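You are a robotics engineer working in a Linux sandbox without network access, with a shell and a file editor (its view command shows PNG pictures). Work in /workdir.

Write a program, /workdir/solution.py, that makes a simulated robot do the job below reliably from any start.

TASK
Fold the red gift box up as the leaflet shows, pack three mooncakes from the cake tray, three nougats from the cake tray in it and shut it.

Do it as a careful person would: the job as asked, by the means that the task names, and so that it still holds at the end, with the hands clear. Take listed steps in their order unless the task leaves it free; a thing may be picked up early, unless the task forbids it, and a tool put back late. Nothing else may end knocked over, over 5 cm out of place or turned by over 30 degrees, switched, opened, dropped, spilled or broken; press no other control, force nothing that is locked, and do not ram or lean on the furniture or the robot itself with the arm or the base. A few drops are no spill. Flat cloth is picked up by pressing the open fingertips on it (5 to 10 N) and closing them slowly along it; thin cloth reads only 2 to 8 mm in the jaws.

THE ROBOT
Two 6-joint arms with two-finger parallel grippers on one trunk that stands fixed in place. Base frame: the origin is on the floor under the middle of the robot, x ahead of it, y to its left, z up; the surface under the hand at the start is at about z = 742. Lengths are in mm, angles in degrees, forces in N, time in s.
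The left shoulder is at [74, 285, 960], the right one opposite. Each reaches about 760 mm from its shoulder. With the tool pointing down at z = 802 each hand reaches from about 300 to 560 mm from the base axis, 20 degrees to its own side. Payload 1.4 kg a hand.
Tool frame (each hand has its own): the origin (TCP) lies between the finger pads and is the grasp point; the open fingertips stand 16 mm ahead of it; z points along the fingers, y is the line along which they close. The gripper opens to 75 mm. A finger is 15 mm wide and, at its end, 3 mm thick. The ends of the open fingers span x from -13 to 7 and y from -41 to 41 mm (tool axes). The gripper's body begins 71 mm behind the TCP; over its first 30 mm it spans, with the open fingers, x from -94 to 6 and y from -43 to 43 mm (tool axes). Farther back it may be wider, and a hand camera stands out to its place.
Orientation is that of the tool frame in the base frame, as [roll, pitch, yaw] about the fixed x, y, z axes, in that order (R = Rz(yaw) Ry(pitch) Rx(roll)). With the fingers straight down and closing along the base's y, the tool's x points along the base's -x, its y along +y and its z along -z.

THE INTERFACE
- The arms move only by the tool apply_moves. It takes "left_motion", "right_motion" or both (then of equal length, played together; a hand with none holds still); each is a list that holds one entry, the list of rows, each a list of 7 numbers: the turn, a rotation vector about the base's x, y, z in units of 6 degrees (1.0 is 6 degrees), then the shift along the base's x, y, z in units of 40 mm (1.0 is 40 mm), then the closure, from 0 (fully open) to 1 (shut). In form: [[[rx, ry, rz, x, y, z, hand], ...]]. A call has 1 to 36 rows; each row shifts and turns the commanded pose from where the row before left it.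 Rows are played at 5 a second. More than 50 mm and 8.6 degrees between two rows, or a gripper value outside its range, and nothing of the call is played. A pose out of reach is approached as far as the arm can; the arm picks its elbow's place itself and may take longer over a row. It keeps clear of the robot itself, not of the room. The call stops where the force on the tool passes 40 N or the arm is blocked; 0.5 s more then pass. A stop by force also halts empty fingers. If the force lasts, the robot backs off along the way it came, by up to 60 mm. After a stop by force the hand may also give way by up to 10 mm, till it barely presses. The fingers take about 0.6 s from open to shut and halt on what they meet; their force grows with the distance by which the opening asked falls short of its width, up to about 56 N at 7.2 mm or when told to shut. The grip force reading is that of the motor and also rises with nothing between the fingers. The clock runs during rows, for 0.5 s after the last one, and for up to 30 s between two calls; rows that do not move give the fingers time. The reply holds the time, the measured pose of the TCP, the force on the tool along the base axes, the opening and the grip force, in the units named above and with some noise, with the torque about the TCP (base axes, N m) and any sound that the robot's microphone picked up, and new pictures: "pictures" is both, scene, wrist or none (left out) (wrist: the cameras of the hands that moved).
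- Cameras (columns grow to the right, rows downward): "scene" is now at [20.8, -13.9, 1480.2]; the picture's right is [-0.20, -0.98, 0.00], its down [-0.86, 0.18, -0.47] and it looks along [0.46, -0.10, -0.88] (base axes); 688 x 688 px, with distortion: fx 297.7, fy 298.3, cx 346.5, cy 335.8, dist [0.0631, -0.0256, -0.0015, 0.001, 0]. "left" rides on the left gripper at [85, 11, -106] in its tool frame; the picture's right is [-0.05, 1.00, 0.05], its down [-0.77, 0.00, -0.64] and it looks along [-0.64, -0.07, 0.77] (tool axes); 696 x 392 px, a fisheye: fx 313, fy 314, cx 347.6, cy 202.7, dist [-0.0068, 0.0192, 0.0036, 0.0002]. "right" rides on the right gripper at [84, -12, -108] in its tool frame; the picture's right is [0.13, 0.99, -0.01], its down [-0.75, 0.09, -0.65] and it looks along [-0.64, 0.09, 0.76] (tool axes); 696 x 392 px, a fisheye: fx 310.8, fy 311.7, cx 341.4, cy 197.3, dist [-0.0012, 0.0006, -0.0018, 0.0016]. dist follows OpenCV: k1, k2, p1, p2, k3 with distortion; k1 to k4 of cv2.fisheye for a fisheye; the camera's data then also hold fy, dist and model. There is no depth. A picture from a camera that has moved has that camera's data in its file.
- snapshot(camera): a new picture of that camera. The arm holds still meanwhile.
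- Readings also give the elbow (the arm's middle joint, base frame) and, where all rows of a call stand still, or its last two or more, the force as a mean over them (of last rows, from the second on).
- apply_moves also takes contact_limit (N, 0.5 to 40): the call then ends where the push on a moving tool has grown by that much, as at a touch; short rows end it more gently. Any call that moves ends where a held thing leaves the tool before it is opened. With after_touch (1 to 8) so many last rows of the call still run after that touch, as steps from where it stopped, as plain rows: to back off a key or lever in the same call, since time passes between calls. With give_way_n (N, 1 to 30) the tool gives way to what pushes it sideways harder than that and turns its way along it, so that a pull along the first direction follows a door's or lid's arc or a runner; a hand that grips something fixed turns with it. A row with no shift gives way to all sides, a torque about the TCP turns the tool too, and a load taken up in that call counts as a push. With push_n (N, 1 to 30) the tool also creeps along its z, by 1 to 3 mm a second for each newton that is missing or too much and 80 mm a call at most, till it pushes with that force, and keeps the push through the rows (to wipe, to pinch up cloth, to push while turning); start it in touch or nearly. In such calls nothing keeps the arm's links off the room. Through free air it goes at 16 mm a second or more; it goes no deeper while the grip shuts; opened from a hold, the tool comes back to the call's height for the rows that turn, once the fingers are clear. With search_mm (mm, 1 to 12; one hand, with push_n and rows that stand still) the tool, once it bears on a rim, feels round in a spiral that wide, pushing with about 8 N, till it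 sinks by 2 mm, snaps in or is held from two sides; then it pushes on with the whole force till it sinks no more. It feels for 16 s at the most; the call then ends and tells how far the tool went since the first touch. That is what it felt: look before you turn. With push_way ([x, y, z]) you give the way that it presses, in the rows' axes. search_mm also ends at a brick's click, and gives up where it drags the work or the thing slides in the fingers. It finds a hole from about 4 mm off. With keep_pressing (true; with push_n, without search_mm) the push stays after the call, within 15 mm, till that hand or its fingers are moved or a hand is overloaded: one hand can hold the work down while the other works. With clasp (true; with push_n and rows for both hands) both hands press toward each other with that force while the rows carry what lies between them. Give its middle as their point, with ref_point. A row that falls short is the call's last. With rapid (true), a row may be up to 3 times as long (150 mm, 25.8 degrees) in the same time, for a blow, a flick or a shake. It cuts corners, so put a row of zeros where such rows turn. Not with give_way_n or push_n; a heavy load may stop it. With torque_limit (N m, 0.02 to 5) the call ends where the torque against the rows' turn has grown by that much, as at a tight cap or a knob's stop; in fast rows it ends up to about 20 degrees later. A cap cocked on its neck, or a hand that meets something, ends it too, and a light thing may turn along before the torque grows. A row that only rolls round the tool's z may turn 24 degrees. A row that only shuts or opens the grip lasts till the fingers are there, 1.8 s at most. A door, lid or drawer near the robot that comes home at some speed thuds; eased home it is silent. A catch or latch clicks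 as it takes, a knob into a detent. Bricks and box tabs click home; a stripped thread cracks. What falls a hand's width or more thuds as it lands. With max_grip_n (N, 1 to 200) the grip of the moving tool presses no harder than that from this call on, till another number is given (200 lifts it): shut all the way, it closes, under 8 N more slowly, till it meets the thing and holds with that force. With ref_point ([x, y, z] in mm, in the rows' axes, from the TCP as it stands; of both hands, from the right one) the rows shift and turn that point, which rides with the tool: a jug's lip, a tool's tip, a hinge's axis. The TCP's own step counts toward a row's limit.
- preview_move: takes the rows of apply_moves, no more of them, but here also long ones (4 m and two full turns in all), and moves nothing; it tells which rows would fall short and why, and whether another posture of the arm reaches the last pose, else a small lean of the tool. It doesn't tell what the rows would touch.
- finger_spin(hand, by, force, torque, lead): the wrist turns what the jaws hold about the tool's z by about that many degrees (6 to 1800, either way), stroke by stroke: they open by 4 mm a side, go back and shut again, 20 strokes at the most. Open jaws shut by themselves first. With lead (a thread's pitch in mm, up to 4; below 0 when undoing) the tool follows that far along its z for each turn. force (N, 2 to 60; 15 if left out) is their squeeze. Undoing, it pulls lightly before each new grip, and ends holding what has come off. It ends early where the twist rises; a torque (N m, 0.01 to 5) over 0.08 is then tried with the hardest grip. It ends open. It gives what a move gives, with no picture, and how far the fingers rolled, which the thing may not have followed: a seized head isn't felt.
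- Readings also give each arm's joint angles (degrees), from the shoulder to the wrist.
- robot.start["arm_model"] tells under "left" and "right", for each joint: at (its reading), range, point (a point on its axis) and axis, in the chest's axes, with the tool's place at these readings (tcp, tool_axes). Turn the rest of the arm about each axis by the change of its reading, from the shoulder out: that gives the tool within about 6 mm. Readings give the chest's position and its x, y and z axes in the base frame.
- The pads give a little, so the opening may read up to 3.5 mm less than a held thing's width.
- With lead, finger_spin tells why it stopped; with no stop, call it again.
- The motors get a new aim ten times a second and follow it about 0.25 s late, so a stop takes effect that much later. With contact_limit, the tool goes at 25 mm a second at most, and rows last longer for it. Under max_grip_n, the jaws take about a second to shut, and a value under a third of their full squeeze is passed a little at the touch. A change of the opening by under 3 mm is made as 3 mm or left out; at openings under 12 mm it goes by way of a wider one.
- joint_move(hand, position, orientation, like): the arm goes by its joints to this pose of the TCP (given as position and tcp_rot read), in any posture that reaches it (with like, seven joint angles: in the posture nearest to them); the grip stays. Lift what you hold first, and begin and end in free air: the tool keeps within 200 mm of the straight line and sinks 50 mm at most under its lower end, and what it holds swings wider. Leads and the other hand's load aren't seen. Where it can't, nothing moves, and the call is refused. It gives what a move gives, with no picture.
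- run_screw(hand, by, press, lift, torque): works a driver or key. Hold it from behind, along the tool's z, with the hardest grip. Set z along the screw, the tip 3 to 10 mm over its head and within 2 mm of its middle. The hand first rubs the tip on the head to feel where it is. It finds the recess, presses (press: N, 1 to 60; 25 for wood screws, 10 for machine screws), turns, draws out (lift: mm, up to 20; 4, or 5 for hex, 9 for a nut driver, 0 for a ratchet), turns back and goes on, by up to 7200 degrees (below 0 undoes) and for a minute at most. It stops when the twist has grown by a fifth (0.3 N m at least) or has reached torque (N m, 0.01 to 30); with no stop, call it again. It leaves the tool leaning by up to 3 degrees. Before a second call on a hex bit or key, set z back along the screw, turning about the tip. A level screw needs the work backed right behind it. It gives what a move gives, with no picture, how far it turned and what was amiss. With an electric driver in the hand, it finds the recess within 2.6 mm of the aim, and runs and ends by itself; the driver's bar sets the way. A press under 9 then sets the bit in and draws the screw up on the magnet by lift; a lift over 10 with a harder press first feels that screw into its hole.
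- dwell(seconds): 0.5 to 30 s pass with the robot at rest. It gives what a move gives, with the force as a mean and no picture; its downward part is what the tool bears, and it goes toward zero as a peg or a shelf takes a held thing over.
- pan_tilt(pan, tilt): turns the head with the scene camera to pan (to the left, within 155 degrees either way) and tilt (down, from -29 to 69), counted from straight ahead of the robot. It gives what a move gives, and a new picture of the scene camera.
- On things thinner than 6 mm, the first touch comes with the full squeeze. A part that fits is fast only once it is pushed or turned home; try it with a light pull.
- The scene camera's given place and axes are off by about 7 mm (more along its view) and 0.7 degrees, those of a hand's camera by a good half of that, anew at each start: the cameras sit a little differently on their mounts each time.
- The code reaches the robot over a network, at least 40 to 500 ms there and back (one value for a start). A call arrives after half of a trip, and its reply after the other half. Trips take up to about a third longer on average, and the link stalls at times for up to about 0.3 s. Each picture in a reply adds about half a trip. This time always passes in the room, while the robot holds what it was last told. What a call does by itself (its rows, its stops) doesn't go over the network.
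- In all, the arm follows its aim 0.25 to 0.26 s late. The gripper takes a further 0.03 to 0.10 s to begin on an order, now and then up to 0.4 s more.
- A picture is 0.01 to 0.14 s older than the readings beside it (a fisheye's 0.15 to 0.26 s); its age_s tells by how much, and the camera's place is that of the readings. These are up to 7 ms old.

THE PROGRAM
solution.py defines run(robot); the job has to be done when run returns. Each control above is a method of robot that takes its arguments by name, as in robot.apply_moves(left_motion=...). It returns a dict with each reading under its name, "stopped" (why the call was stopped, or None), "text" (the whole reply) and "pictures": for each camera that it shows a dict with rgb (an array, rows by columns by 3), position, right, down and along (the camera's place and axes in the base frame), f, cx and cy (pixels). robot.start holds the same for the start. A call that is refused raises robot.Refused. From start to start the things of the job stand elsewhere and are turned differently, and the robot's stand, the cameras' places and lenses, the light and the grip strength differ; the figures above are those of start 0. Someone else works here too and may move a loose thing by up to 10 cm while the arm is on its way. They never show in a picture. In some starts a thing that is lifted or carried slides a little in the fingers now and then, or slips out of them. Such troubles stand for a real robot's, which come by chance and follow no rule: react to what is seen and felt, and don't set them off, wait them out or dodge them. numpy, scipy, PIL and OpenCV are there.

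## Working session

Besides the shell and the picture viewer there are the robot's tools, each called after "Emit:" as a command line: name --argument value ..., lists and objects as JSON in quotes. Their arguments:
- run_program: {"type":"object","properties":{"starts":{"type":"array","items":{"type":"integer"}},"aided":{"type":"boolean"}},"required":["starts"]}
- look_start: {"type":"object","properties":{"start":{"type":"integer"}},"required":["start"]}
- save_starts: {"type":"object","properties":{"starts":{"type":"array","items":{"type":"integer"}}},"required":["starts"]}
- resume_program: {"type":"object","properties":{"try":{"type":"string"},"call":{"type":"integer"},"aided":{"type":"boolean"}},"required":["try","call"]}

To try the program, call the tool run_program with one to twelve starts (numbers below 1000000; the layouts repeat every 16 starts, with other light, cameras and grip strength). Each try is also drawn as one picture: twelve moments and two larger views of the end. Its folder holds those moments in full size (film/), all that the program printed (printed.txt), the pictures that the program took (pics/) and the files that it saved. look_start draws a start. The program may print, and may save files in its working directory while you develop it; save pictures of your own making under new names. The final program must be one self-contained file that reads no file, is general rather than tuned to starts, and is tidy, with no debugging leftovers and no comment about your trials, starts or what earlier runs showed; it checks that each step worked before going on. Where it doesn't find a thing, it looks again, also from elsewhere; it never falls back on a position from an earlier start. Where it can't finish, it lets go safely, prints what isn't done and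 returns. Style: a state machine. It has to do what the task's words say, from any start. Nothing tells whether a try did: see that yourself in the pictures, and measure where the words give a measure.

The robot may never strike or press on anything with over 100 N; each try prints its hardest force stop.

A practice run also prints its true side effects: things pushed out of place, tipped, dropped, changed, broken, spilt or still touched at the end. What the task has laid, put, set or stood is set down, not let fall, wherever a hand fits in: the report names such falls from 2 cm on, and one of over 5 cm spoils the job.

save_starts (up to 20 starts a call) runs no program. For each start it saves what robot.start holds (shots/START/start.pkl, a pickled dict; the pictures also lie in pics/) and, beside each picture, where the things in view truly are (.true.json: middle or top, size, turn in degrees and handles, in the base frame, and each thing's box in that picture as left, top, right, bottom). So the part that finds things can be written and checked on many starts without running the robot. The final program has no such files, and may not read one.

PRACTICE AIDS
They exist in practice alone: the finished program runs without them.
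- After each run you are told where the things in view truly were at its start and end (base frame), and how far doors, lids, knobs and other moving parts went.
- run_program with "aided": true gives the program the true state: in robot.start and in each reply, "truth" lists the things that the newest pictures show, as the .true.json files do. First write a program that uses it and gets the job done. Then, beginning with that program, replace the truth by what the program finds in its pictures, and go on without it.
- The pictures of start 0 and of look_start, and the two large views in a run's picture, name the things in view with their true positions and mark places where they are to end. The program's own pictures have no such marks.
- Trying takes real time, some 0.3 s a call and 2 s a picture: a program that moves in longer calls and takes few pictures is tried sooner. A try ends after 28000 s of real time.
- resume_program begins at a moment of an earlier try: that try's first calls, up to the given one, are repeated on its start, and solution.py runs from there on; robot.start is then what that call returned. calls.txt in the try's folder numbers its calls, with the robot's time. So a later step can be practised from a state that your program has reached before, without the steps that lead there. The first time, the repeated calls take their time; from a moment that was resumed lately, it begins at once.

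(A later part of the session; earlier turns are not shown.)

Emit:
run_program --starts '[33,41,42]' --aided true

```text
start 33: the program ran to its end; ended at 1096 s after 694 calls; force stops 0; side effects: gift nougat on the floor; gift tray was pushed out of place; picture: runs/098_start33/film.png
truly, at the start (base frame, mm): red gift box middle [413.0, 233.0, 745.0], turned 19.0 degrees; mooncake middle [613.0, -84.0, 757.0], turned -177.0 degrees; red gift box inside top [412.0, 234.0, 746.0], turned 19.0 degrees; mooncake middle [491.0, -69.0, 757.0], turned 30.0 degrees; mooncake middle [554.0, -17.0, 757.0], turned -10.0 degrees; nougat middle [530.0, -161.0, 757.0], turned -153.0 degrees; nougat middle [466.0, -217.0, 757.0], turned 30.0 degrees; nougat middle [429.0, -140.0, 757.0], turned -101.0 degrees; red gift box left side middle [291.0, 192.0, 745.0], turned to 0.0 degrees (shut 90.0, open 0.0); cake tray middle [517.0, -118.0, 749.0], turned -49.0 degrees; red gift box left front ear middle [328.0, 85.0, 745.0], turned to -0.0 degrees (shut 90.0, open 0.0); red gift box front wall middle [449.0, 125.0, 745.0], turned to -0.0 degrees (shut 90.0, open 0.0); red gift box wall top middle [459.0, 97.0, 745.0], turned to -0.0 degrees (shut 90.0, open 0.0); red gift box left back ear middle [256.0, 298.0, 745.0], turned to 0.0 degrees (shut 90.0, open 0.0); red gift box inner wall middle [468.0, 69.0, 745.0], turned to -0.0 degrees (shut 90.0, open 0.0); red gift box back wall middle [377.0, 340.0, 745.0], turned to -0.0 degrees (shut 90.0, open 0.0)
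truly, at the end (base frame, mm): red gift box middle [489.0, 74.0, 745.0], turned 31.0 degrees; mooncake middle [514.0, 132.0, 756.0], turned -149.0 degrees; red gift box inside top [488.0, 76.0, 746.0], turned 31.0 degrees; mooncake middle [420.0, 77.0, 756.0], turned -61.0 degrees; mooncake middle [470.0, 103.0, 756.0], turned 32.0 degrees; nougat middle [463.0, -380.0, 13.0], turned 172.0 degrees; nougat middle [552.0, 74.0, 756.0], turned -60.0 degrees; nougat middle [505.0, 51.0, 756.0], turned 120.0 degrees; red gift box lid flap middle [323.0, 353.0, 745.0], turned to 0.0 degrees (shut 90.0, open 0.0)
truly, parts that move: red gift box left side turns from 90 (shut) to 0 (open) degrees: 0 at the start, 0 to 0 on the way, 0 at the end; red gift box left front ear turns from 90 (shut) to 0 (open) degrees: -0 at the start, -0 to -0 on the way, 0 at the end; red gift box front wall turns from 90 (shut) to 0 (open) degrees: -0 at the start, -0 to -0 on the way, 0 at the end; red gift box wall top turns from 90 (shut) to 0 (open) degrees: -0 at the start, -0 to -0 on the way, 0 at the end; red gift box left back ear turns from 90 (shut) to 0 (open) degrees: 0 at the start, 0 to 0.1 on the way, 0.1 at the end; red gift box inner wall turns from 90 (shut) to 0 (open) degrees: -0 at the start, -0 to -0 on the way, 0 at the end; red gift box back wall turns from 90 (shut) to 0 (open) degrees: -0 at the start, -0 to -0 on the way, 0 at the end; red gift box lid flap turns from 90 (shut) to 0 (open) degrees: -0 at the start, -0 to -0 on the way, 0 at the end

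start 41: the program ran to its end; ended at 169 s after 81 calls; force stops 0; side effects: gift tray was pushed out of place; gift nougat is still touched; picture: runs/098_start41/film.png
truly, at the start (base frame, mm): red gift box middle [445.0, 306.0, 733.0], turned 6.0 degrees; mooncake middle [436.0, -98.0, 746.0], turned 127.0 degrees; red gift box inside top [445.0, 308.0, 735.0], turned 6.0 degrees; mooncake middle [357.0, -121.0, 746.0], turned -44.0 degrees; mooncake middle [509.0, -75.0, 746.0], turned 124.0 degrees; nougat middle [409.0, 7.0, 747.0], turned 69.0 degrees; nougat middle [342.0, -28.0, 747.0], turned 80.0 degrees; nougat middle [520.0, 20.0, 747.0], turned -72.0 degrees; red gift box left side middle [318.0, 294.0, 733.0], turned to 0.0 degrees (shut 90.0, open 0.0); red gift box left front ear middle [329.0, 182.0, 733.0], turned to -0.0 degrees (shut 90.0, open 0.0); red gift box front wall middle [456.0, 194.0, 733.0], turned to -0.0 degrees (shut 90.0, open 0.0); red gift box left back ear middle [307.0, 406.0, 733.0], turned to 0.0 degrees (shut 90.0, open 0.0); red gift box wall top middle [459.0, 164.0, 733.0], turned to -0.0 degrees (shut 90.0, open 0.0); red gift box inner wall middle [462.0, 135.0, 733.0], turned to 0.0 degrees (shut 90.0, open 0.0); red gift box back wall middle [434.0, 419.0, 733.0], turned to -0.0 degrees (shut 90.0, open 0.0); red gift box right side middle [573.0, 319.0, 733.0], turned to 0.0 degrees (shut 90.0, open 0.0)
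truly, at the end (base frame, mm): red gift box middle [509.0, 73.0, 734.0], turned 25.0 degrees; mooncake middle [439.0, -373.0, 746.0], turned 128.0 degrees; red gift box inside top [508.0, 75.0, 735.0], turned 25.0 degrees; mooncake middle [360.0, -397.0, 746.0], turned -43.0 degrees; mooncake middle [512.0, -349.0, 746.0], turned 124.0 degrees; nougat middle [411.0, -269.0, 747.0], turned 70.0 degrees; nougat middle [337.0, -305.0, 798.0], turned 89.0 degrees; nougat middle [522.0, -254.0, 747.0], turned -71.0 degrees; cake tray middle [434.0, -331.0, 738.0], turned 97.0 degrees; red gift box left front ear middle [442.0, -83.0, 734.0], turned to 0.0 degrees (shut 90.0, open 0.0); red gift box left side middle [393.0, 19.0, 734.0], turned to 0.0 degrees (shut 90.0, open 0.0); red gift box inner wall middle [583.0, -82.0, 734.0], turned to 0.0 degrees (shut 90.0, open 0.0); red gift box wall top middle [571.0, -56.0, 734.0], turned to 0.0 degrees (shut 90.0, open 0.0); red gift box front wall middle [558.0, -29.0, 733.0], turned to -0.0 degrees (shut 90.0, open 0.0); red gift box left back ear middle [345.0, 120.0, 734.0], turned to 0.0 degrees (shut 90.0, open 0.0); red gift box lid flap middle [370.0, 367.0, 734.0], turned to 0.0 degrees (shut 90.0, open 0.0)
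truly, parts that move: red gift box left side turns from 90 (shut) to 0 (open) degrees: 0 at the start, 0 to 0 on the way, 0 at the end; red gift box left front ear turns from 90 (shut) to 0 (open) degrees: -0 at the start, -0 to -0 on the way, 0 at the end; red gift box front wall turns from 90 (shut) to 0 (open) degrees: -0 at the start, -0 to -0 on the way, -0 at the end; red gift box left back ear turns from 90 (shut) to 0 (open) degrees: 0 at the start, 0 to 0 on the way, 0 at the end; red gift box wall top turns from 90 (shut) to 0 (open) degrees: -0 at the start, -0 to -0 on the way, 0 at the end; red gift box inner wall turns from 90 (shut) to 0 (open) degrees: 0 at the start, 0 to 0 on the way, 0 at the end; red gift box back wall turns from 90 (shut) to 0 (open) degrees: -0 at the start, -0 to -0 on the way, -0 at the end; red gift box right side turns from 90 (shut) to 0 (open) degrees: 0 at the start, 0 to 0 on the way, 0 at the end

start 42: the program ran to its end; ended at 204 s after 82 calls; force stops 1, the hardest at 48 N; side effects: gift tray was pushed out of place; gift moon is still touched; gift nougat is still touched; picture: runs/098_start42/film.png
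truly, at the start (base frame, mm): red gift box middle [414.0, 235.0, 734.0], turned -11.0 degrees; mooncake middle [450.0, -118.0, 746.0], turned 134.0 degrees; red gift box inside top [414.0, 236.0, 735.0], turned -11.0 degrees; mooncake middle [531.0, -111.0, 746.0], turned -101.0 degrees; mooncake middle [328.0, -182.0, 746.0], turned 2.0 degrees; nougat middle [424.0, -201.0, 746.0], turned 137.0 degrees; nougat middle [348.0, -95.0, 746.0], turned -153.0 degrees; nougat middle [509.0, -210.0, 746.0], turned 18.0 degrees; cake tray middle [435.0, -151.0, 738.0], turned -97.0 degrees; red gift box left front ear middle [267.0, 148.0, 734.0], turned to -0.0 degrees (shut 90.0, open 0.0); red gift box front wall middle [393.0, 123.0, 734.0], turned to -0.0 degrees (shut 90.0, open 0.0); red gift box wall top middle [387.0, 94.0, 734.0], turned to -0.0 degrees (shut 90.0, open 0.0); red gift box inner wall middle [381.0, 65.0, 734.0], turned to 0.0 degrees (shut 90.0, open 0.0); red gift box left side middle [288.0, 259.0, 734.0], turned to 0.0 degrees (shut 90.0, open 0.0); red gift box right front ear middle [518.0, 100.0, 734.0], turned to -0.0 degrees (shut 90.0, open 0.0); red gift box left back ear middle [310.0, 369.0, 734.0], turned to 0.0 degrees (shut 90.0, open 0.0)
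truly, at the end (base frame, mm): red gift box middle [384.0, 54.0, 734.0], turned -13.0 degrees; mooncake middle [337.0, -349.0, 746.0], turned -1.0 degrees; red gift box inside top [384.0, 56.0, 735.0], turned -13.0 degrees; mooncake middle [543.0, -289.0, 746.0], turned -104.0 degrees; nougat middle [507.0, -385.0, 779.0], turned -99.0 degrees; nougat middle [361.0, -264.0, 746.0], turned -156.0 degrees; nougat middle [431.0, -373.0, 746.0], turned 134.0 degrees; mooncake middle [462.0, -291.0, 746.0], turned 131.0 degrees; cake tray middle [445.0, -324.0, 738.0], turned -101.0 degrees; red gift box right front ear middle [482.0, -85.0, 734.0], turned to 0.0 degrees (shut 90.0, open 0.0); red gift box inner wall middle [344.0, -114.0, 734.0], turned to 0.0 degrees (shut 90.0, open 0.0); red gift box wall top middle [350.0, -85.0, 734.0], turned to 0.0 degrees (shut 90.0, open 0.0); teal shorts middle [838.0, -317.0, 766.0], its own corners (two of the hem, then the upper outer ends) [[795.0, -300.0, 734.0], [785.0, -430.0, 733.0], [888.0, -444.0, 738.0], [935.0, -301.0, 734.0]], the middle of its top edge [847.0, -395.0, 734.0], 18% lying open; red gift box front wall middle [357.0, -56.0, 734.0], turned to 0.0 degrees (shut 90.0, open 0.0); red gift box right side middle [508.0, 24.0, 734.0], turned to 0.0 degrees (shut 90.0, open 0.0); red gift box left front ear middle [233.0, -26.0, 734.0], turned to 0.0 degrees (shut 90.0, open 0.0)
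truly, parts that move: red gift box left front ear turns from 90 (shut) to 0 (open) degrees: -0 at the start, -0 to -0 on the way, 0 at the end; red gift box front wall turns from 90 (shut) to 0 (open) degrees: -0 at the start, -0 to -0 on the way, 0 at the end; red gift box wall top turns from 90 (shut) to 0 (open) degrees: -0 at the start, -0 to -0 on the way, 0 at the end; red gift box inner wall turns from 90 (shut) to 0 (open) degrees: 0 at the start, 0 to 0 on the way, 0 at the end; red gift box left side turns from 90 (shut) to 0 (open) degrees: 0 at the start, 0 to 0 on the way, 0 at the end; red gift box right front ear turns from 90 (shut) to 0 (open) degrees: -0 at the start, -0 to -0 on the way, 0 at the end; red gift box left back ear turns from 90 (shut) to 0 (open) degrees: 0 at the start, 0 to 0 on the way, 0 at the end; red gift box left lid wing turns from 90 (shut) to 0 (open) degrees: 0 at the start, 0 to 0 on the way, 0 at the end
```

```bash
cd /workdir; ls runs | tail -5; wc -l src/*.py; cat dev/e5.py; grep -n -v '^\s*$' runs/098_start33/log.txt | cut -c1-200 | head -150
```

```text
097_start46
097_start47
098_start33
098_start41
098_start42
   369 src/a_geometry.py
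   343 src/b_sight.py
   133 src/bb_things.py
   163 src/c_arms.py
    69 src/d_plan.py
   263 src/e_ways.py
   319 src/f_worker.py
   383 src/g_job.py
  2042 total
AC=at_cake
def main(j):
    until(j,'raise sides')
    j.slide(frame(j.belief.box[:3,:3],(400,40,j.belief.box[2,3]))); SPY.mark('slid')
    j.make_room=lambda *a:None
    j.state='find cakes'; A=j.arms; h=j.server
    SPY.mark=lambda t,m=SPY.mark: (j.__dict__.pop('make_room',0),m(t),j.__dict__.update(make_room=lambda *a:None))
    k=int(round(j.home[0] if j.home is not None else 0))
    for case in range(3):
        if case==0: globals()['at_cake']=lambda foot,yaw,height,opening:Goal(frame(attitude(yaw,-12),foot+height*Z),opening)
        until(j,'place cake'); globals()['at_cake']=AC
        if j.state!='place cake': break
        pose=A.pose(h); src=j.source.pose[:3,3]; yaw=bearing(-pose[:,0]); near=min(j.cakes,key=lambda c:length(c.foot-src)).foot
        say('CASE',case)
        if case==0:   # on edge
            A.move(12,2,**{h:[Goal(frame(attitude(azimuth(h,src),18),src+60*Z),0),Goal(frame(attitude(azimuth(h,src),62),src+60*Z),0),Goal(frame(attitude(azimuth(h,src),62),src+26*Z),0)]})
        elif case==1: # on a neighbour
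            A.move(12,2,**{h:[Goal(frame(pose[:3,:3],near+33*unit((src-near)*(1,1,0))+36*Z),0)]})
        else:         # on the rim
            r=rim_balls(j.tray)[:,:3]; r=r[length(r-src).argmin()]
            A.move(12,2,**{h:[Goal(frame(pose[:3,:3],r*(1,1,0)+(src[2]+30)*Z),0)]})
        A.move(12,4,**{h:[Goal(A.pose(h),75)]}); j.lift(h); j.lift(h)
        j.step(); until(j,'place cake'); j.step()
    until(j,'shut lid'); say('END',j.state); j.finish()
1:#1 l[131.2 618.2 258.5] F(-1 -3 -1) w75 r[130.0 -617.9 256.4] F(1 2 -1) w75
2:#4 l[-38.2 25.8 189.3] F(-4 -0 -2) w75 r[-542.2 -709.6 254.4] F(-0 -1 0) w75
3:#7 l[34.1 52.1 110.4] F(3 -0 0) w75 r[-546.4 -711.9 256.2] F(-0 0 0) w75
4:#10 l[-19.2 -49.3 109.3] F(-1 0 -0) w75 r[-543.8 -712.1 256.6] F(0 -2 2) w75
5:#13 l[-19.9 17.9 70.8] F(-2 1 -2) w75 r[-542.0 -713.5 255.9] F(-1 2 -1) w75
6:#16 l[-131.7 458.1 254.1] F(0 -2 -2) w75 r[-240.0 -203.3 191.1] F(-2 -2 -0) w75
7:#19 l[-133.0 457.7 253.3] F(1 3 1) w75 r[-160.3 -75.4 111.5] F(-2 -6 -1) w75
8:#22 l[-131.7 459.2 254.1] F(-1 -2 -2) w75 r[-95.4 -169.1 108.1] F(3 5 0) w75
9:#25 l[-132.2 457.7 253.4] F(0 3 1) w75 r[-142.4 -134.3 71.4] F(2 1 -0) w75
10:   cal 0.97 (407,231,19)e(-6,-2,0,0)
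11:== find box @27 t=53 cpu=4
12:#28 l[-132.1 458.0 253.8] F(0 0 2) w75 r[-541.0 -712.6 255.6] F(-1 3 -3) w75
13:   tray (509,-119,131)(212,292) 0.53 e(-8,-1) mmmnnn
14:== find tray @30 t=61 cpu=7
15:#31 r[-116.1 -368.8 150.3] F(-4 -0 0) w75
16:   tray (513,-131,131)(207,289) 0.43 e(-4,-13) mmmnnn
17:#33 r[-94.5 -514.7 94.6] F(-4 -1 -0) w75
18:   tray (509,-134,130)(201,283) 0.50 e(-8,-16) mmmnnn
19:#35 r[-98.4 -512.5 35.3] F(-2 -1 2) w34
20:#36 r[-99.7 -512.4 7.8] F(-2 1 1) w34
21:#37 r[-99.2 -512.2 4.2] F(4 -0 -1) w34
22:#38 r[-99.4 -512.0 2.9] F(2 -0 1) w34
23:#39 r[-99.5 -512.7 1.6] F(-1 0 1) w34
24:#40 r[-99.4 -512.1 -1.4] F(-4 -0 1) w34
25:#41 r[-99.3 -512.0 -1.7] F(1 -0 3) w34
26:#42 r[-99.0 -512.3 -2.1] F(-4 -0 4) w34
27:#43 r[-98.9 -512.2 -2.4] F(-3 -0 6) w34
28:#44 r[-99.8 -510.3 -1.1] F(3 0 1) w4
29:#45 r[-217.8 -746.0 1.1] F(1 2 -2) w4 ct=(489,-377,749,-51,0)
30:#46 r[-216.9 -746.7 0.7] F(4 -2 1) w22
31:#47 r[-216.6 -747.3 19.1] F(-3 3 -0) w22
32:#48 r[-225.2 -561.1 147.5] F(2 -1 -1) w75
33:   tray (479,-386,130)(205,284) 0.44 e(-10,-9) mmmnnn
34:== clear tray @49 t=104 cpu=17
35:#50 l[1.1 105.1 70.1] F(-3 -1 1) w0 r[-541.4 -712.1 254.8] F(0 0 1) w75
36:   gl 0.97
37:   ways l(0,105)0
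38:#52 l[2.1 105.0 20.3] F(-2 -0 2) w0
39:#53 l[-0.0 103.2 4.6] F(-0 1 3) w0
40:#54 l[-0.4 102.8 2.1] F(1 1 2) w0
41:#55 l[-0.6 103.1 0.8] F(-0 -1 1) w0
42:#56 l[-1.1 102.5 0.1] F(-1 1 7) w0
43:#57 l[-91.9 -83.9 1.2] F(-5 7 16) w0 rgb=(479,85,745,29,0)
44:#58 l[-82.9 -98.4 0.9] F(-6 7 14) w0 rgb=(488,75,745,31,0)
45:#59 l[-81.8 -96.3 18.0] F(0 -1 -0) w0 rgb=(489,74,745,31,0)
46:#60 l[-31.4 179.9 156.1] F(-0 0 -1) w75 r[-135.9 -118.9 157.7] F(-2 -2 -1) w75
47:   sv 0.99 (481,75,31)e(-8,1,1,0)
48:== slid @63 t=133 cpu=17
49:#64 l[-13.3 647.9 252.5] F(-0 -3 -1) w75 r[-663.6 -410.6 256.9] F(-1 2 -2) w75
50:   tray (481,-379,130)(210,294) 0.43 e(-8,-2) mmmnnn
51:== find cakes @66 t=141 cpu=20
52:#67 r[-310.4 -319.3 147.1] F(-4 1 -1) w75
53:#69 r[-323.3 -365.3 52.9] F(-3 2 -0) w75
54:   cake n (-1,0,0) 51 0.86 e(-5,-6,1)
55:#71 r[-325.5 -363.0 33.3] F(-2 1 1) w66
56:#72 r[-324.9 -362.5 10.3] F(-1 0 1) w66
57:#73 r[-322.6 -365.5 5.3] F(-6 1 1) w66
58:#74 r[-321.6 -365.6 4.3] F(-3 -0 1) w66
59:#75 r[-321.9 -365.8 2.0] F(-1 1 1) w66
60:#76 r[-321.8 -365.9 1.5] F(-4 0 1) w66
61:#77 r[-322.0 -366.1 1.5] F(-3 1 4) w66
62:#78 r[-322.0 -366.2 1.1] F(-0 1 6) w66
63:#79 r[-323.7 -364.1 5.9] F(4 -1 1) w51
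64:#80 r[-323.7 -364.7 36.6] F(-2 2 -1) w51
65:== take cake @80 t=165 cpu=22
66:CASE 0
67:#81 r[-325.5 -362.7 31.5] F(-1 0 3) w51
68:#82 r[-325.9 -362.8 33.6] F(-0 0 -2) w75
69:#83 r[-326.1 -363.8 55.7] F(1 0 -4) w75
70:#84 r[-328.5 -364.2 76.1] F(-1 1 -1) w75
71:#85 l[-14.8 648.1 253.1] F(-1 1 -2) w75 r[-661.8 -410.3 254.3] F(-0 2 -2) w75
72:   tray (480,-376,130)(212,293) 0.41 e(-9,1) mmmnnn
73:== find cakes @87 t=178 cpu=25
74:#88 r[-309.9 -314.8 147.5] F(-3 -0 -1) w75
75:#90 r[-149.5 -412.3 55.6] F(-5 -1 -0) w75
76:   cake m (12,4,0) 47 0.82 e(-6,-4,0)
77:#92 r[-137.7 -415.5 35.4] F(-7 0 0) w62
78:#93 r[-138.1 -415.6 10.2] F(0 1 2) w62
79:#94 r[-140.8 -413.6 5.0] F(7 -0 -2) w62
80:#95 r[-141.2 -413.3 3.8] F(-1 -1 1) w62
81:#96 r[-141.4 -413.5 3.0] F(0 -0 1) w62
82:#97 r[-141.3 -413.5 1.0] F(0 -0 1) w62
83:#98 r[-141.0 -413.0 0.2] F(-1 -0 1) w62
84:#99 r[-141.1 -413.0 -0.8] F(-3 -0 2) w62
85:#100 r[-141.4 -413.2 -1.3] F(0 -0 4) w62
86:#101 r[-141.5 -413.4 -1.6] F(3 0 6) w62
87:#102 r[-139.2 -415.0 3.6] F(4 -1 1) w50
88:#103 r[-138.7 -412.6 32.7] F(5 -1 -3) w50
89:== take cake @103 t=204 cpu=26
90:#104 r[53.2 37.4 69.8] F(-6 -6 -1) w50
91:   gl 0.99
92:   cake m (4,-0,0) 51 0.61 e(-4,0,-12)
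93:#106 r[49.4 37.5 8.6] F(-6 -6 2) w50
94:#107 r[47.2 37.0 7.6] F(5 5 -1) w58
95:#108 r[49.8 38.0 77.7] F(7 6 -1) w58
96:   cake m (4,6,0) 52 0.55 e(-1,9,-5)
97:#110 r[-314.2 -320.4 149.5] F(-3 0 -1) w73
98:#112 r[-152.1 -326.7 54.9] F(-4 1 0) w73
99:   cake m (8,6,0) 47 0.80 e(-5,-1,1)
100:#114 r[-144.9 -326.1 34.2] F(1 0 1) w63
101:#115 r[-144.6 -325.2 8.1] F(1 -0 0) w63
102:#116 r[-147.8 -324.2 3.7] F(-4 -0 -0) w63
103:#117 r[-146.8 -324.4 3.4] F(-3 0 1) w63
104:#118 r[-147.1 -324.6 1.3] F(-6 -1 1) w63
105:#119 r[-147.3 -324.5 0.1] F(-4 -0 1) w63
106:#120 r[-147.4 -324.6 -0.4] F(0 -1 3) w63
107:#121 r[-147.4 -324.7 -0.5] F(-0 0 3) w63
108:#122 r[-147.6 -325.1 -1.3] F(1 1 7) w63
109:#123 r[-144.4 -326.1 2.0] F(-2 -0 -0) w50
110:#124 r[-145.6 -325.1 33.7] F(4 0 -1) w50
111:== take cake @124 t=236 cpu=28
112:CASE 1
113:#125 r[-196.7 -332.2 37.5] F(4 -0 -1) w50
114:#126 r[-197.0 -332.1 37.7] F(0 -0 0) w75
115:#127 r[-197.0 -332.5 56.8] F(0 0 -3) w75
116:#128 r[-197.1 -332.4 76.5] F(-1 0 -2) w75
117:#129 l[-24.6 648.5 253.9] F(-0 -2 -1) w75 r[-658.9 -420.6 252.1] F(0 2 -1) w75
118:   tray (482,-381,129)(212,294) 0.45 e(-7,-4) mnnn
119:== find cakes @131 t=249 cpu=31
120:#132 r[-342.5 -330.2 148.6] F(-7 1 -1) w75
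121:== take cake @133 t=256 cpu=32
122:#134 r[-383.1 -294.9 149.0] F(3 -0 0) w75
123:   cake n (-13,1,0) 47 0.46 e(-1,-9,5)
124:#136 r[-327.5 -364.1 83.1] F(0 1 0) w75
125:#137 r[-327.2 -363.7 82.8] F(-1 -0 -0) w1
126:#138 r[-327.1 -363.8 61.9] F(0 0 1) w1
127:#139 r[-328.8 -363.9 58.2] F(2 -1 1) w1
128:#140 r[-328.8 -363.4 55.8] F(0 -1 1) w1
129:#141 r[-329.1 -364.3 54.2] F(1 1 1) w1
130:#142 r[-329.5 -364.3 53.0] F(-2 1 1) w1
131:#143 r[-329.3 -365.1 51.8] F(-1 1 1) w1
132:#144 r[-329.4 -365.1 50.7] F(0 0 2) w1
133:#145 r[-329.4 -365.5 50.1] F(-1 0 6) w1
134:#146 r[-294.7 -397.4 47.3] F(-4 1 1) w1
135:#147 r[-293.8 -398.7 66.0] F(4 -2 -0) w1
136:== settle cake @147 t=283 cpu=33
137:#148 r[-341.1 -332.7 146.3] F(3 -2 0) w75
138:== take cake @149 t=287 cpu=34
139:#150 r[-373.4 -311.5 148.8] F(4 -1 1) w75
140:   cake n (-17,6,0) 46 0.66 e(-22,-2,20)
141:#152 r[-317.7 -373.4 83.1] F(1 -1 0) w75
142:#153 r[-317.5 -373.9 83.3] F(-1 0 0) w0
143:#154 r[-317.2 -373.0 61.2] F(1 1 1) w0
144:#155 r[-317.4 -371.8 58.1] F(-4 1 1) w0
145:#156 r[-316.9 -372.5 57.1] F(3 -0 0) w0
146:#157 r[-316.9 -371.9 55.5] F(1 -1 0) w0
147:#158 r[-317.0 -371.5 53.6] F(2 -1 2) w0
148:#159 r[-317.8 -371.9 52.2] F(0 1 0) w0
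149:#160 r[-317.5 -371.8 50.6] F(4 -1 -1) w0
150:#161 r[-317.5 -371.0 49.1] F(-2 -1 2) w0
```

```bash
cd /workdir; sed -n 150,400p runs/098_start33/log.txt | grep -v -E 'w(0|1|6[0-9])$' | cut -c1-140; cat src/g_job.py
```

```text
== settle cake @173 t=320 cpu=34
#174 r[-336.6 -329.2 149.0] F(0 0 -2) w75
== take cake @175 t=325 cpu=35
#176 r[-272.9 -280.7 150.3] F(-2 0 -1) w75
   cake m (-9,-7,0) 45 0.68 e(16,12,5)
#178 r[-200.4 -335.2 83.3] F(1 0 -2) w75
== settle cake @200 t=360 cpu=35
#201 r[-325.3 -322.3 148.5] F(3 -1 -1) w75
== take cake @202 t=364 cpu=36
#203 r[-254.5 -280.5 148.4] F(-4 -0 -1) w75
   cake m (-8,2,0) 50 0.68 e(-15,-2,-4)
#205 r[-174.1 -325.6 81.6] F(-4 1 -1) w75
== settle cake @229 t=401 cpu=37
#230 r[-323.1 -324.5 146.5] F(0 -0 -1) w73
== take cake @231 t=406 cpu=37
#232 r[-253.3 -281.7 149.7] F(-1 -1 1) w73
   cake m (-10,1,0) 49 0.64 e(-15,-1,-7)
#234 r[-173.9 -325.8 83.2] F(-5 1 -1) w73
== settle cake @259 t=442 cpu=38
#260 r[-321.9 -326.1 144.7] F(4 -0 0) w75
== take cake @261 t=446 cpu=38
#262 r[-248.2 -282.9 149.3] F(-4 0 -1) w75
   cake m (-11,-1,0) 48 0.62 e(-15,-1,-13)
#264 r[-174.0 -328.8 82.6] F(-4 -1 0) w75
== settle cake @289 t=483 cpu=39
#290 r[-321.8 -326.2 147.4] F(3 1 2) w75
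== take cake @291 t=486 cpu=40
#292 r[-233.3 -308.5 148.5] F(-4 -1 -1) w75
   cake m (-20,10,0) 44 0.35 e(3,-3,-38)
#294 r[-159.4 -341.2 82.1] F(-4 0 -1) w75
== settle cake @315 t=518 cpu=40
#316 r[-323.4 -327.7 148.6] F(2 -1 0) w75
#318 r[-244.9 -437.9 52.0] F(-4 0 0) w75
   cake n (2,3,0) 50 0.89 e(-4,-4,0)
#328 r[-240.7 -437.1 2.5] F(-1 -0 -1) w51
#329 r[-241.2 -436.8 31.7] F(1 -1 -4) w51
== take cake @329 t=539 cpu=41
#330 r[54.8 -25.5 72.3] F(-6 -5 -2) w51
   gl 0.99
   cake n (3,-1,0) 51 0.60 e(-4,-0,-8)
#332 r[49.7 -28.5 5.5] F(-4 -3 -0) w51
#333 r[48.0 -29.6 3.4] F(2 1 -2) w58
#334 r[47.9 -28.4 73.4] F(-3 -1 -2) w58
   cake n (0,-2,0) 51 0.73 e(-6,5,-1)
#336 r[-325.3 -319.1 146.9] F(-2 -0 -1) w74
#338 r[-306.3 -387.4 52.1] F(-2 1 -1) w74
   cake n (2,-2,0) 50 0.81 e(-4,-9,6)
#347 r[-304.3 -388.7 3.3] F(0 -0 0) w53
#348 r[-303.7 -388.6 33.2] F(2 -0 -2) w53
== take cake @348 t=572 cpu=43
CASE 2
#349 r[-376.0 -403.4 32.4] F(2 -2 -1) w53
#350 r[-376.1 -403.5 32.6] F(-2 1 0) w75
#351 r[-376.4 -403.1 51.1] F(1 0 -1) w75 !heard: thud
#352 r[-377.2 -403.1 69.5] F(-3 2 -0) w75
#353 l[-27.7 649.4 253.4] F(1 -1 0) w75 r[-655.9 -419.9 252.6] F(0 3 -2) w75
   tray (481,-379,129)(211,293) 0.43 e(-8,-2) mmn
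== find cakes @355 t=585 cpu=45
#356 r[-317.2 -314.7 145.8] F(-3 1 -0) w75
== take cake @357 t=592 cpu=46
#358 r[-245.3 -292.1 149.1] F(-4 0 -1) w75
   cake m (-20,4,0) 48 0.66 e(-16,-1,-22)
#360 r[-174.5 -330.9 82.1] F(-5 1 -1) w75
== settle cake @392 t=630 cpu=46
#393 r[-311.9 -314.4 148.3] F(4 -0 0) w75
== take cake @394 t=633 cpu=47
#395 r[-282.3 -288.2 148.4] F(-3 -0 1) w75
   cake m (-20,8,0) 52 0.70 e(1,12,29)
#397 r[-215.1 -327.5 84.0] F(-3 -0 1) w75

# ---------------------------------------------------------------- the job

SIDES = [name for name in FOLDS if name.endswith("side")]
EARS = sorted((name for name in FOLDS if name.endswith("ear")), key=lambda name: "front" in name)
LID_PANELS = {"left lid wing": (157, 82), "right lid wing": (157, 82), "lid flap": (141, 70)}  # the bend, and the least to stay
PER_KIND = 3
CAKE_GRIP = 4
GRIP_HEIGHT = 5


def any_angle(name):
    return [{name: angle} for angle in range(0, 130, 3)]


LATCHED = dict.fromkeys(front(0, 0), 90)
FRONTS = [LATCHED] + [front(wall, knee) for wall in (0, 4, *range(10, 67, 7)) for knee in (*range(0, 50, 5), *range(50, 130, 15))]
LIDS = [{"back wall": wall, "lid": lid} for wall in range(0, 91, 8) for lid in range(0, 91, 6) if lid < wall + 40]


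class Job(Worker):
    """The states of the job. Each first checks whether its aim is met, works on it if not, and names the next state."""

    def __init__(self, robot):
        super().__init__(robot)
        self.state = self.interrupted = "find box"
        self.visits, self.setbacks = Counter(), 0
        self.home = self.carried = self.source = None
        self.settled = None  # the loose cakes that are known to lie flat and free

    def find_box(self):
        if self.belief.update([self.overview(self.visits[self.state], (0, 90, 180, 270))]) < 0.5:
            self.belief.loosen(20)
            raise Trouble("the flat box is not in sight")
        self.calibrate()
        return "find tray"

    def find_tray(self):
        view = self.overview(self.visits[self.state])
        self.see_tray(view)
        self.table = find_table(view, np.array([self.supply, self.belief.box[:3, 3]]))
        self.clutter = find_clutter(view, self.level, np.r_[card_balls(self.belief.poses()), cake_balls(self.cakes)])
        return "clear tray"

    def clear_tray(self):
        place = parking(self.tray, self.cakes, self.belief.box, self.server, self.room_for_tray)
        if length(place - self.supply) < 25 or self.visits[self.state] > 3:
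            return "raise sides"
        self.see_tray(self.view_from_above(self.supply))
        self.home = self.supply if self.home is None else self.home
        self.drag_tray(place)
        return "clear tray"

    def raise_sides(self):
        names = [name for name in SIDES if self.belief.angles[name] < 68]
        if not names:
            return "tuck ears"
        self.bend(Crease(self.belief.angles, names[0]), 140)
        self.survey(names[0], any_angle(names[0]))
        return "raise sides"

    def tuck_ears(self, target=138):
        names = [name for name in EARS if self.belief.angles[name] < 72]
        if not names:
            return "raise front"
        name = names[0]
        rotation, _ = self.team_up(tucking(self.belief.angles, name, target))
        crease, start = Crease(self.belief.angles, name), self.belief.angles[name]
        self.stroke([on_ear(crease, rotation, start, 9)], 15)
        for angles in np.linspace(start, target, 15).reshape(3, -1):
            self.stroke([on_ear(crease, rotation, angle) for angle in angles], 12)
        self.belief.expect_fold(name, SET * target + 4)
        self.arms.wait(6)
        self.stroke([raised(on_ear(crease, rotation, target - 25, 1), height) for height in (0, 45)]
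                    + [raised(on_side(crease, rotation, 28), height) for height in (35, 0)], 15)
        self.stroke([on_side(crease, rotation, 0)])
        self.stroke([raised(on_side(crease, rotation, 16), height) for height in (0, 35)], 15)
        self.lift(self.holder)
        self.survey(name, any_angle(name))
        return "tuck ears"

    def raise_front(self):
        angles = self.belief.angles
        if angles["front wall"] > 40:
            return "roll front"
        self.bend(Front(angles), 162, rolling({**angles, **front(*ROLL[0][:2])}))
        self.survey("front wall", FRONTS)
        return "raise front"

    def roll_front(self):
        arms, angles = self.arms, self.belief.angles
        wall, knee = angles["front wall"], angles["wall top"] + angles["inner wall"]
        if wall > 80:  # only its tabs keep it upright
            return "crease lid"
        place, _ = self.team_up(rolling(angles))
        self.stroke([on_front(*place, wall, knee, 62, room=20)], 15)
        for stage in (stage for stage in ROLL if sum(stage[:2]) >= wall + knee):
            self.stroke([on_front(*place, *stage)], 10)
            for _ in range(8):  # the ears slowly give way under the inner wall
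                if arms.force(self.actor)[2] > 22:
                    arms.wait(3)
        self.press_tabs(place)
        end = self.at_rest(self.actor)._replace(opening=30)
        self.stroke([end, end, raised(end, 60)], 20, max_grip_n=200)
        self.lift(self.holder)
        for name in [*SIDES, *EARS[2:], *LATCHED]:
            self.belief.expect_fold(name, 89, 2)
        self.survey("front wall", FRONTS)
        return "roll front"

    def press_tabs(self, place):
        """A light pinch keeps the tabs over their slots while the ridge is pressed down until they click."""
        arms = self.arms
        arms.heard = ""
        for grip in (8, 14, 5):
            self.stroke([astride(*place, -12)] * 3, 10, max_grip_n=grip)
            for pitch in range(-22, -41, -1):
                self.stroke([astride(*place, pitch)], 10)
                if arms.force(self.actor)[2] > 27:
                    arms.wait(2)
                if "click" in arms.heard:
                    return
                if length(arms.force(self.actor)) > 35:
                    break

    def crease_lid(self):
        """The wings and the flap are creased while the table still backs the lid."""
        names = [name for name, (_, least) in LID_PANELS.items() if self.belief.angles[name] < least]
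        if not names:
            return "raise back"
        self.bend(Crease(self.belief.angles, names[0]), LID_PANELS[names[0]][0])
        self.survey(names[0], any_angle(names[0]))
        return "crease lid"

    def raise_back(self):
        angles = self.belief.angles
        if angles["back wall"] > 16:
            return "find cakes"
        grip, _ = self.team_up(hoisting(angles), packing(self.belief.box, self.server), shutting({**angles, "back wall": 27}))
        self.stroke([on_wing(*grip, angles["back wall"], 40)])
        self.move(10, 5, dict(max_grip_n=15), **{self.actor: [on_wing(*grip, angles["back wall"], 0)]})
        for angle in range(10, 71, 15):
            self.stroke([on_wing(*grip, angle, 0, 1)])
        self.belief.expect_fold("back wall", 27)
        self.arms.wait(6)
        self.stroke([on_wing(*grip, 55, 0, 0.5), on_wing(*grip, 34, 0)])
        end = on_wing(*grip, 34, 40)
        self.move(10, 3, dict(max_grip_n=200), **{self.actor: [end]})
        self.stroke([Goal(shifted(end.pose, (0, -25, 50)))], 20)
        self.lift(self.holder)
        self.survey("back wall", LIDS)
        return "raise back"

    def missing(self):
        return [kind for kind in KINDS if sum(cake.kind == kind for cake in self.packed) < PER_KIND]

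    def wanted(self):
        return [cake for cake in self.cakes if cake.kind in self.missing()]

    def strays(self):
        return [cake for cake in self.wanted() if all(length(cake.foot - known.foot) > 20 for known in self.settled)]

    def find_cakes(self):
        self.make_room(packing(self.belief.box, self.server), shutting(self.belief.angles))
        self.see_tray(self.overview(self.visits[self.state]))
        for point in (self.supply, *(self.belief.box[:3, 3] + ahead * X for ahead in (0, 130, -80))):
            if not self.wanted():
                self.see_cakes(self.view_from_above(point))
        if not self.wanted():
            raise Trouble("no more cakes are in sight")
        return "take cake"

    def settle_cake(self):
        """A cake may stand on edge, lean or lie cramped; then a fingertip on its top draws it to where there is room."""
        arms, hand, stray = self.arms, self.server, self.strays()[0]
        upright = fit_cake(self.hide_packed(self.view_from_above(stray.foot)), stray._replace(size=CAKE_SIZE), 20, 5, 90)
        others = [cake for cake in self.cakes if cake is not stray]
        around = np.r_[self.room_for_hand.obstacles, rim_balls(self.tray), cake_balls(others),
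                       balls_at(apply(self.belief.box, cake_balls(self.packed)[:, :3]), 8)]

        def room(shift):
            return gap(cake_balls([stray._replace(foot=upright.foot + shift)]), around)

        press = self.choose(Work(Ways(probes(upright.foot), hands=[hand])), np.eye(4), self.room_for_hand)[hand].goals[0]
        self.serve(raised(press, 25).pose)
        arms.move(10, 6, **{hand: [Goal(raised(press, 25).pose, 0)]})
        shifts = 40 * heading(upright.yaw + np.arange(90, 450, 45))
        cramped = room(0) < min(max(map(room, shifts)) - 10, 6)
        height = arms.feel(42 if cramped else 26, **{hand: press}).get(hand)
        if height is None:
            self.settled = [*self.settled, stray]
        else:
            shift = max(shifts[::4] if height > -12 else shifts, key=room)
            arms.move(4, 2, **{hand: [press._replace(pose=shifted(press.pose, share * shift + height * Z)) for share in (0, 1.2)]})
            self.cakes = [*others, stray._replace(foot=upright.foot + shift)]
        self.lift(hand)
        return "take cake"

    def take_cake(self):
        arms, hand = self.arms, self.server
        if not self.missing():
            return "shut lid"
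        if self.wanted():
            self.see_cakes(self.view_from_above(np.mean([cake.foot for cake in self.wanted()], 0)))
        if not self.wanted():
            return "find cakes"
        self.settled = self.cakes if self.settled is None else self.settled
        if self.strays():
            return "settle cake"
        self.settled = []
        grips = Ways(cake_grips(self.cakes, self.missing(), self.tray, self.belief.box, hand), hands=[hand])
        cake, yaw = self.choose(Work(grips), np.eye(4), self.room_for_hand)[hand].choice
        self.settled = self.cakes = [known for known in self.cakes if known is not cake]
        self.serve(at_cake(cake.foot, yaw, 50, OPEN).pose)
        seen = fit_cake(self.hide_packed(self.look(hand)), cake._replace(size=CAKE_SIZE), 20)
        if seen.match < 0.4 or abs(wrapped(seen.yaw - yaw, 90)) > 20:
            return "find cakes"
        at = partial(at_cake, seen.foot, yaw + wrapped(seen.yaw - yaw, 90))
        arms.move(15, 1, **{hand: [at(30, seen.size + 15)]})
        height = arms.touch(**{hand: at(3, None)})[hand] + 1.5 + GRIP_HEIGHT
        arms.move(10, 6, dict(max_grip_n=CAKE_GRIP), **{hand: [at(height, None), at(height, None), at(height, 0)]})
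        if abs(arms.width(hand) - CAKE_SIZE) > 9:
            arms.move(10, 3, **{hand: [at(height, seen.size + 15)]})
            raise Trouble("the fingers did not close on the cake")
        self.carried, self.source = seen._replace(size=arms.width(hand) + 1), at(height, 0)
        arms.move(12, **{hand: [at(height + 32, 0)]})
        return "place cake"

    def place_cake(self):
        arms, hand, cake = self.arms, self.server, self.carried
        if not arms.carries(hand):
            return "find cakes"
        ahead = np.sign(self.belief.box[0, 0]) * X
        place = cell(cake.kind, (1 - sum(known.kind == cake.kind for known in self.packed)) * (cake.size + 3) * ahead[0])
        self.serve(self.belief.box @ at_cake(place, bearing(ahead), 70, 0).pose)
        view, = self.glance(hand)
        held = fit_cake(self.belief.place(view), cake._replace(foot=arms.tip(hand) - GRIP_HEIGHT * Z), 12, 0.5)
        if not arms.carries(hand):
            raise Trouble("the cake has slipped out")
        offset = (held.foot - arms.tip(hand)) @ self.belief.box[:3, 0] * X * (held.match > 0.1)
        self.move(10, 1, **{hand: [at_cake(place - offset - back * ahead, bearing(ahead), GRIP_HEIGHT + height, 0)
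                                   for back, height in ((6, 55), (6, 12), (6, 4), (0, 3), (0, 0.5))]})
        end = self.at_rest(hand)._replace(opening=arms.width(hand) + 8)
        self.move(8, 3, **{hand: [end]})
        self.move(15, **{hand: [raised(end, 70)]})
        seen = fit_cake(self.hide_packed(self.look(hand)), cake._replace(foot=apply(self.belief.box, place)), 6, 0.5)
        if seen.match < 0.15:
            return "find cakes"
        self.packed.append(seen._replace(foot=place, yaw=0))
        return "take cake"

    def shut_lid(self):
        angles = self.belief.angles
        if is_shut(angles):
            return "clear box"
        place, guide = self.team_up(shutting(angles))
        guides = [on_ridge(*guide, *stage) for stage in GUIDE]
        self.stroke([on_lid(*place, angles["back wall"], angles["lid"], *stage) for stage in ((0, 12), (40, 8), (40,))], 15)
        for stage in SWING:
            self.stroke([on_lid(*place, *stage)], 15)
            self.check_lid_runs()
        self.arms.wait(4)
        self.move(6, 1, **{self.holder: [self.at_rest(self.holder), *guides[1:4]]})
        for stage in TUCK:
            self.move(8, **{self.actor: [on_lid(*place, *stage)]})
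            self.check_lid_runs()
        self.move(10, **{self.holder: guides[4:]})
        for stage in (*SEAT, *((*SEAT[-1], 0, down) for down in (2, 5, 10))):
            self.move(8, 3, **{self.actor: [on_lid(*place, *stage)]})
        self.arms.wait(6)
        self.move(10, **{self.actor: [on_lid(*place, *SEAT[-1], room) for room in (1, 30)]})
        self.arms.wait(3)
        for name in LIDS[0]:
            self.belief.expect_fold(name, 88)
        self.belief.find_folds([self.look("scene")], LIDS)
        self.survey("floor", LIDS)
        return "shut lid"

    def check_lid_runs(self):
        if self.arms.force(self.actor)[2] > 18:
            raise Trouble("the lid has caught on something")

    def clear_box(self):
        """Push the box out of the way by which the tray goes back."""
        if self.home is None:
            return "check lid"
        self.see_tray(self.overview(self.visits[self.state]))
        lane = np.concatenate([rim_balls(self.tray)[::2] + np.r_[share * (self.home - self.supply), 0]
                               for share in np.linspace(0, 1, 8)])
        card = card_balls(self.belief.poses())
        if gap(card, lane) > 12:
            return "return tray"
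        box, options = self.belief.box, []
        for normal, distance in product((X, Y, -X, -Y), range(20, 361, 20)):
            target = box @ frame(origin=distance * normal)
            moved = card + np.r_[(target - box)[:3, 3], 0]
            if inset(self.table, moved[:, :3]).min() > -20:
                options.append((0.1 * distance + 5 * max(30 - gap(moved, lane), 0), target))
        for _, target in sorted(options, key=lambda option: option[0]):
            if self.can_slide(box, target):
                self.slide(target, LIDS)
                return "shut lid"
        raise Trouble("the box cannot be pushed clear of the tray's place")

    def return_tray(self):
        self.see_tray(self.view_from_above(self.supply))
        if length(self.home - self.supply) < 25:
            return "check lid"
        self.drag_tray(self.home)
        return "return tray"

    def check_lid(self):
        self.survey("floor", LIDS)
        return "done" if is_shut(self.belief.angles) else "shut lid"

    def recover(self):
        """After a trouble: let go, look at the box afresh, and take up the state that was interrupted."""
        self.let_go()
        if self.setbacks > 1:
            for hand, pose in AWAY.items():
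                self.arms.escape(hand, within_reach(hand, pose))
        if len(self.belief.mount) == len(HANDS):
            doubtful = {"raise sides": map(any_angle, SIDES), "tuck ears": map(any_angle, EARS), "raise front": [FRONTS],
                        "roll front": [FRONTS], "crease lid": map(any_angle, LID_PANELS),
                        "raise back": [LIDS], "shut lid": [LIDS], "clear box": [LIDS]}
            self.survey("floor", *doubtful.get(self.interrupted, []))
        return "place cake" if any(map(self.arms.carries, HANDS)) else self.interrupted

    def step(self):
        """Run the present state once."""
        self.visits[self.state] += 1
        if self.visits[self.state] > STATES[self.state].visits:
            self.state = "stuck"
            return
        if self.state != "recover":
            self.interrupted = self.state
        try:
            self.state, self.setbacks = STATES[self.state].act(self), 0
        except (Trouble, self.robot.Refused) as trouble:
            print(f"{self.state}: {trouble}")
            self.state, self.setbacks = "recover", self.setbacks + 1

    def finish(self):
        """Put back a cake that is still carried, take the hands away, and say what is left undone."""
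        try:
            for hand in filter(self.arms.carries, HANDS):
                self.arms.travel(self.headroom, **{hand: raised(self.source, 30)})
                self.arms.move(10, 3, **{hand: [self.source, self.source._replace(opening=self.carried.size + 12)]})
            self.go(max(self.headroom, 900), **AWAY)
        except (Trouble, self.robot.Refused) as trouble:
            print(f"finish: {trouble}")
        if self.state != "done":
            print("Not done:", ", ".join(list(STATES)[list(STATES).index(self.interrupted):-1]))


State = namedtuple("State", "act visits")
STATES = {
    "find box": State(Job.find_box, 4),
    "find tray": State(Job.find_tray, 4),
    "clear tray": State(Job.clear_tray, 5),
    "raise sides": State(Job.raise_sides, 12),
    "tuck ears": State(Job.tuck_ears, 10),
    "raise front": State(Job.raise_front, 9),
    "roll front": State(Job.roll_front, 5),
    "crease lid": State(Job.crease_lid, 16),
    "raise back": State(Job.raise_back, 5),
    "find cakes": State(Job.find_cakes, 9),
    "settle cake": State(Job.settle_cake, 16),
    "take cake": State(Job.take_cake, 34),
    "place cake": State(Job.place_cake, 16),
    "shut lid": State(Job.shut_lid, 9),
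    "clear box": State(Job.clear_box, 6),
    "return tray": State(Job.return_tray, 6),
    "check lid": State(Job.check_lid, 4),
    "recover": State(Job.recover, 20),
}


def run(robot):
    job = Job(robot)
    while job.state in STATES:
        job.step()
    job.finish()
```

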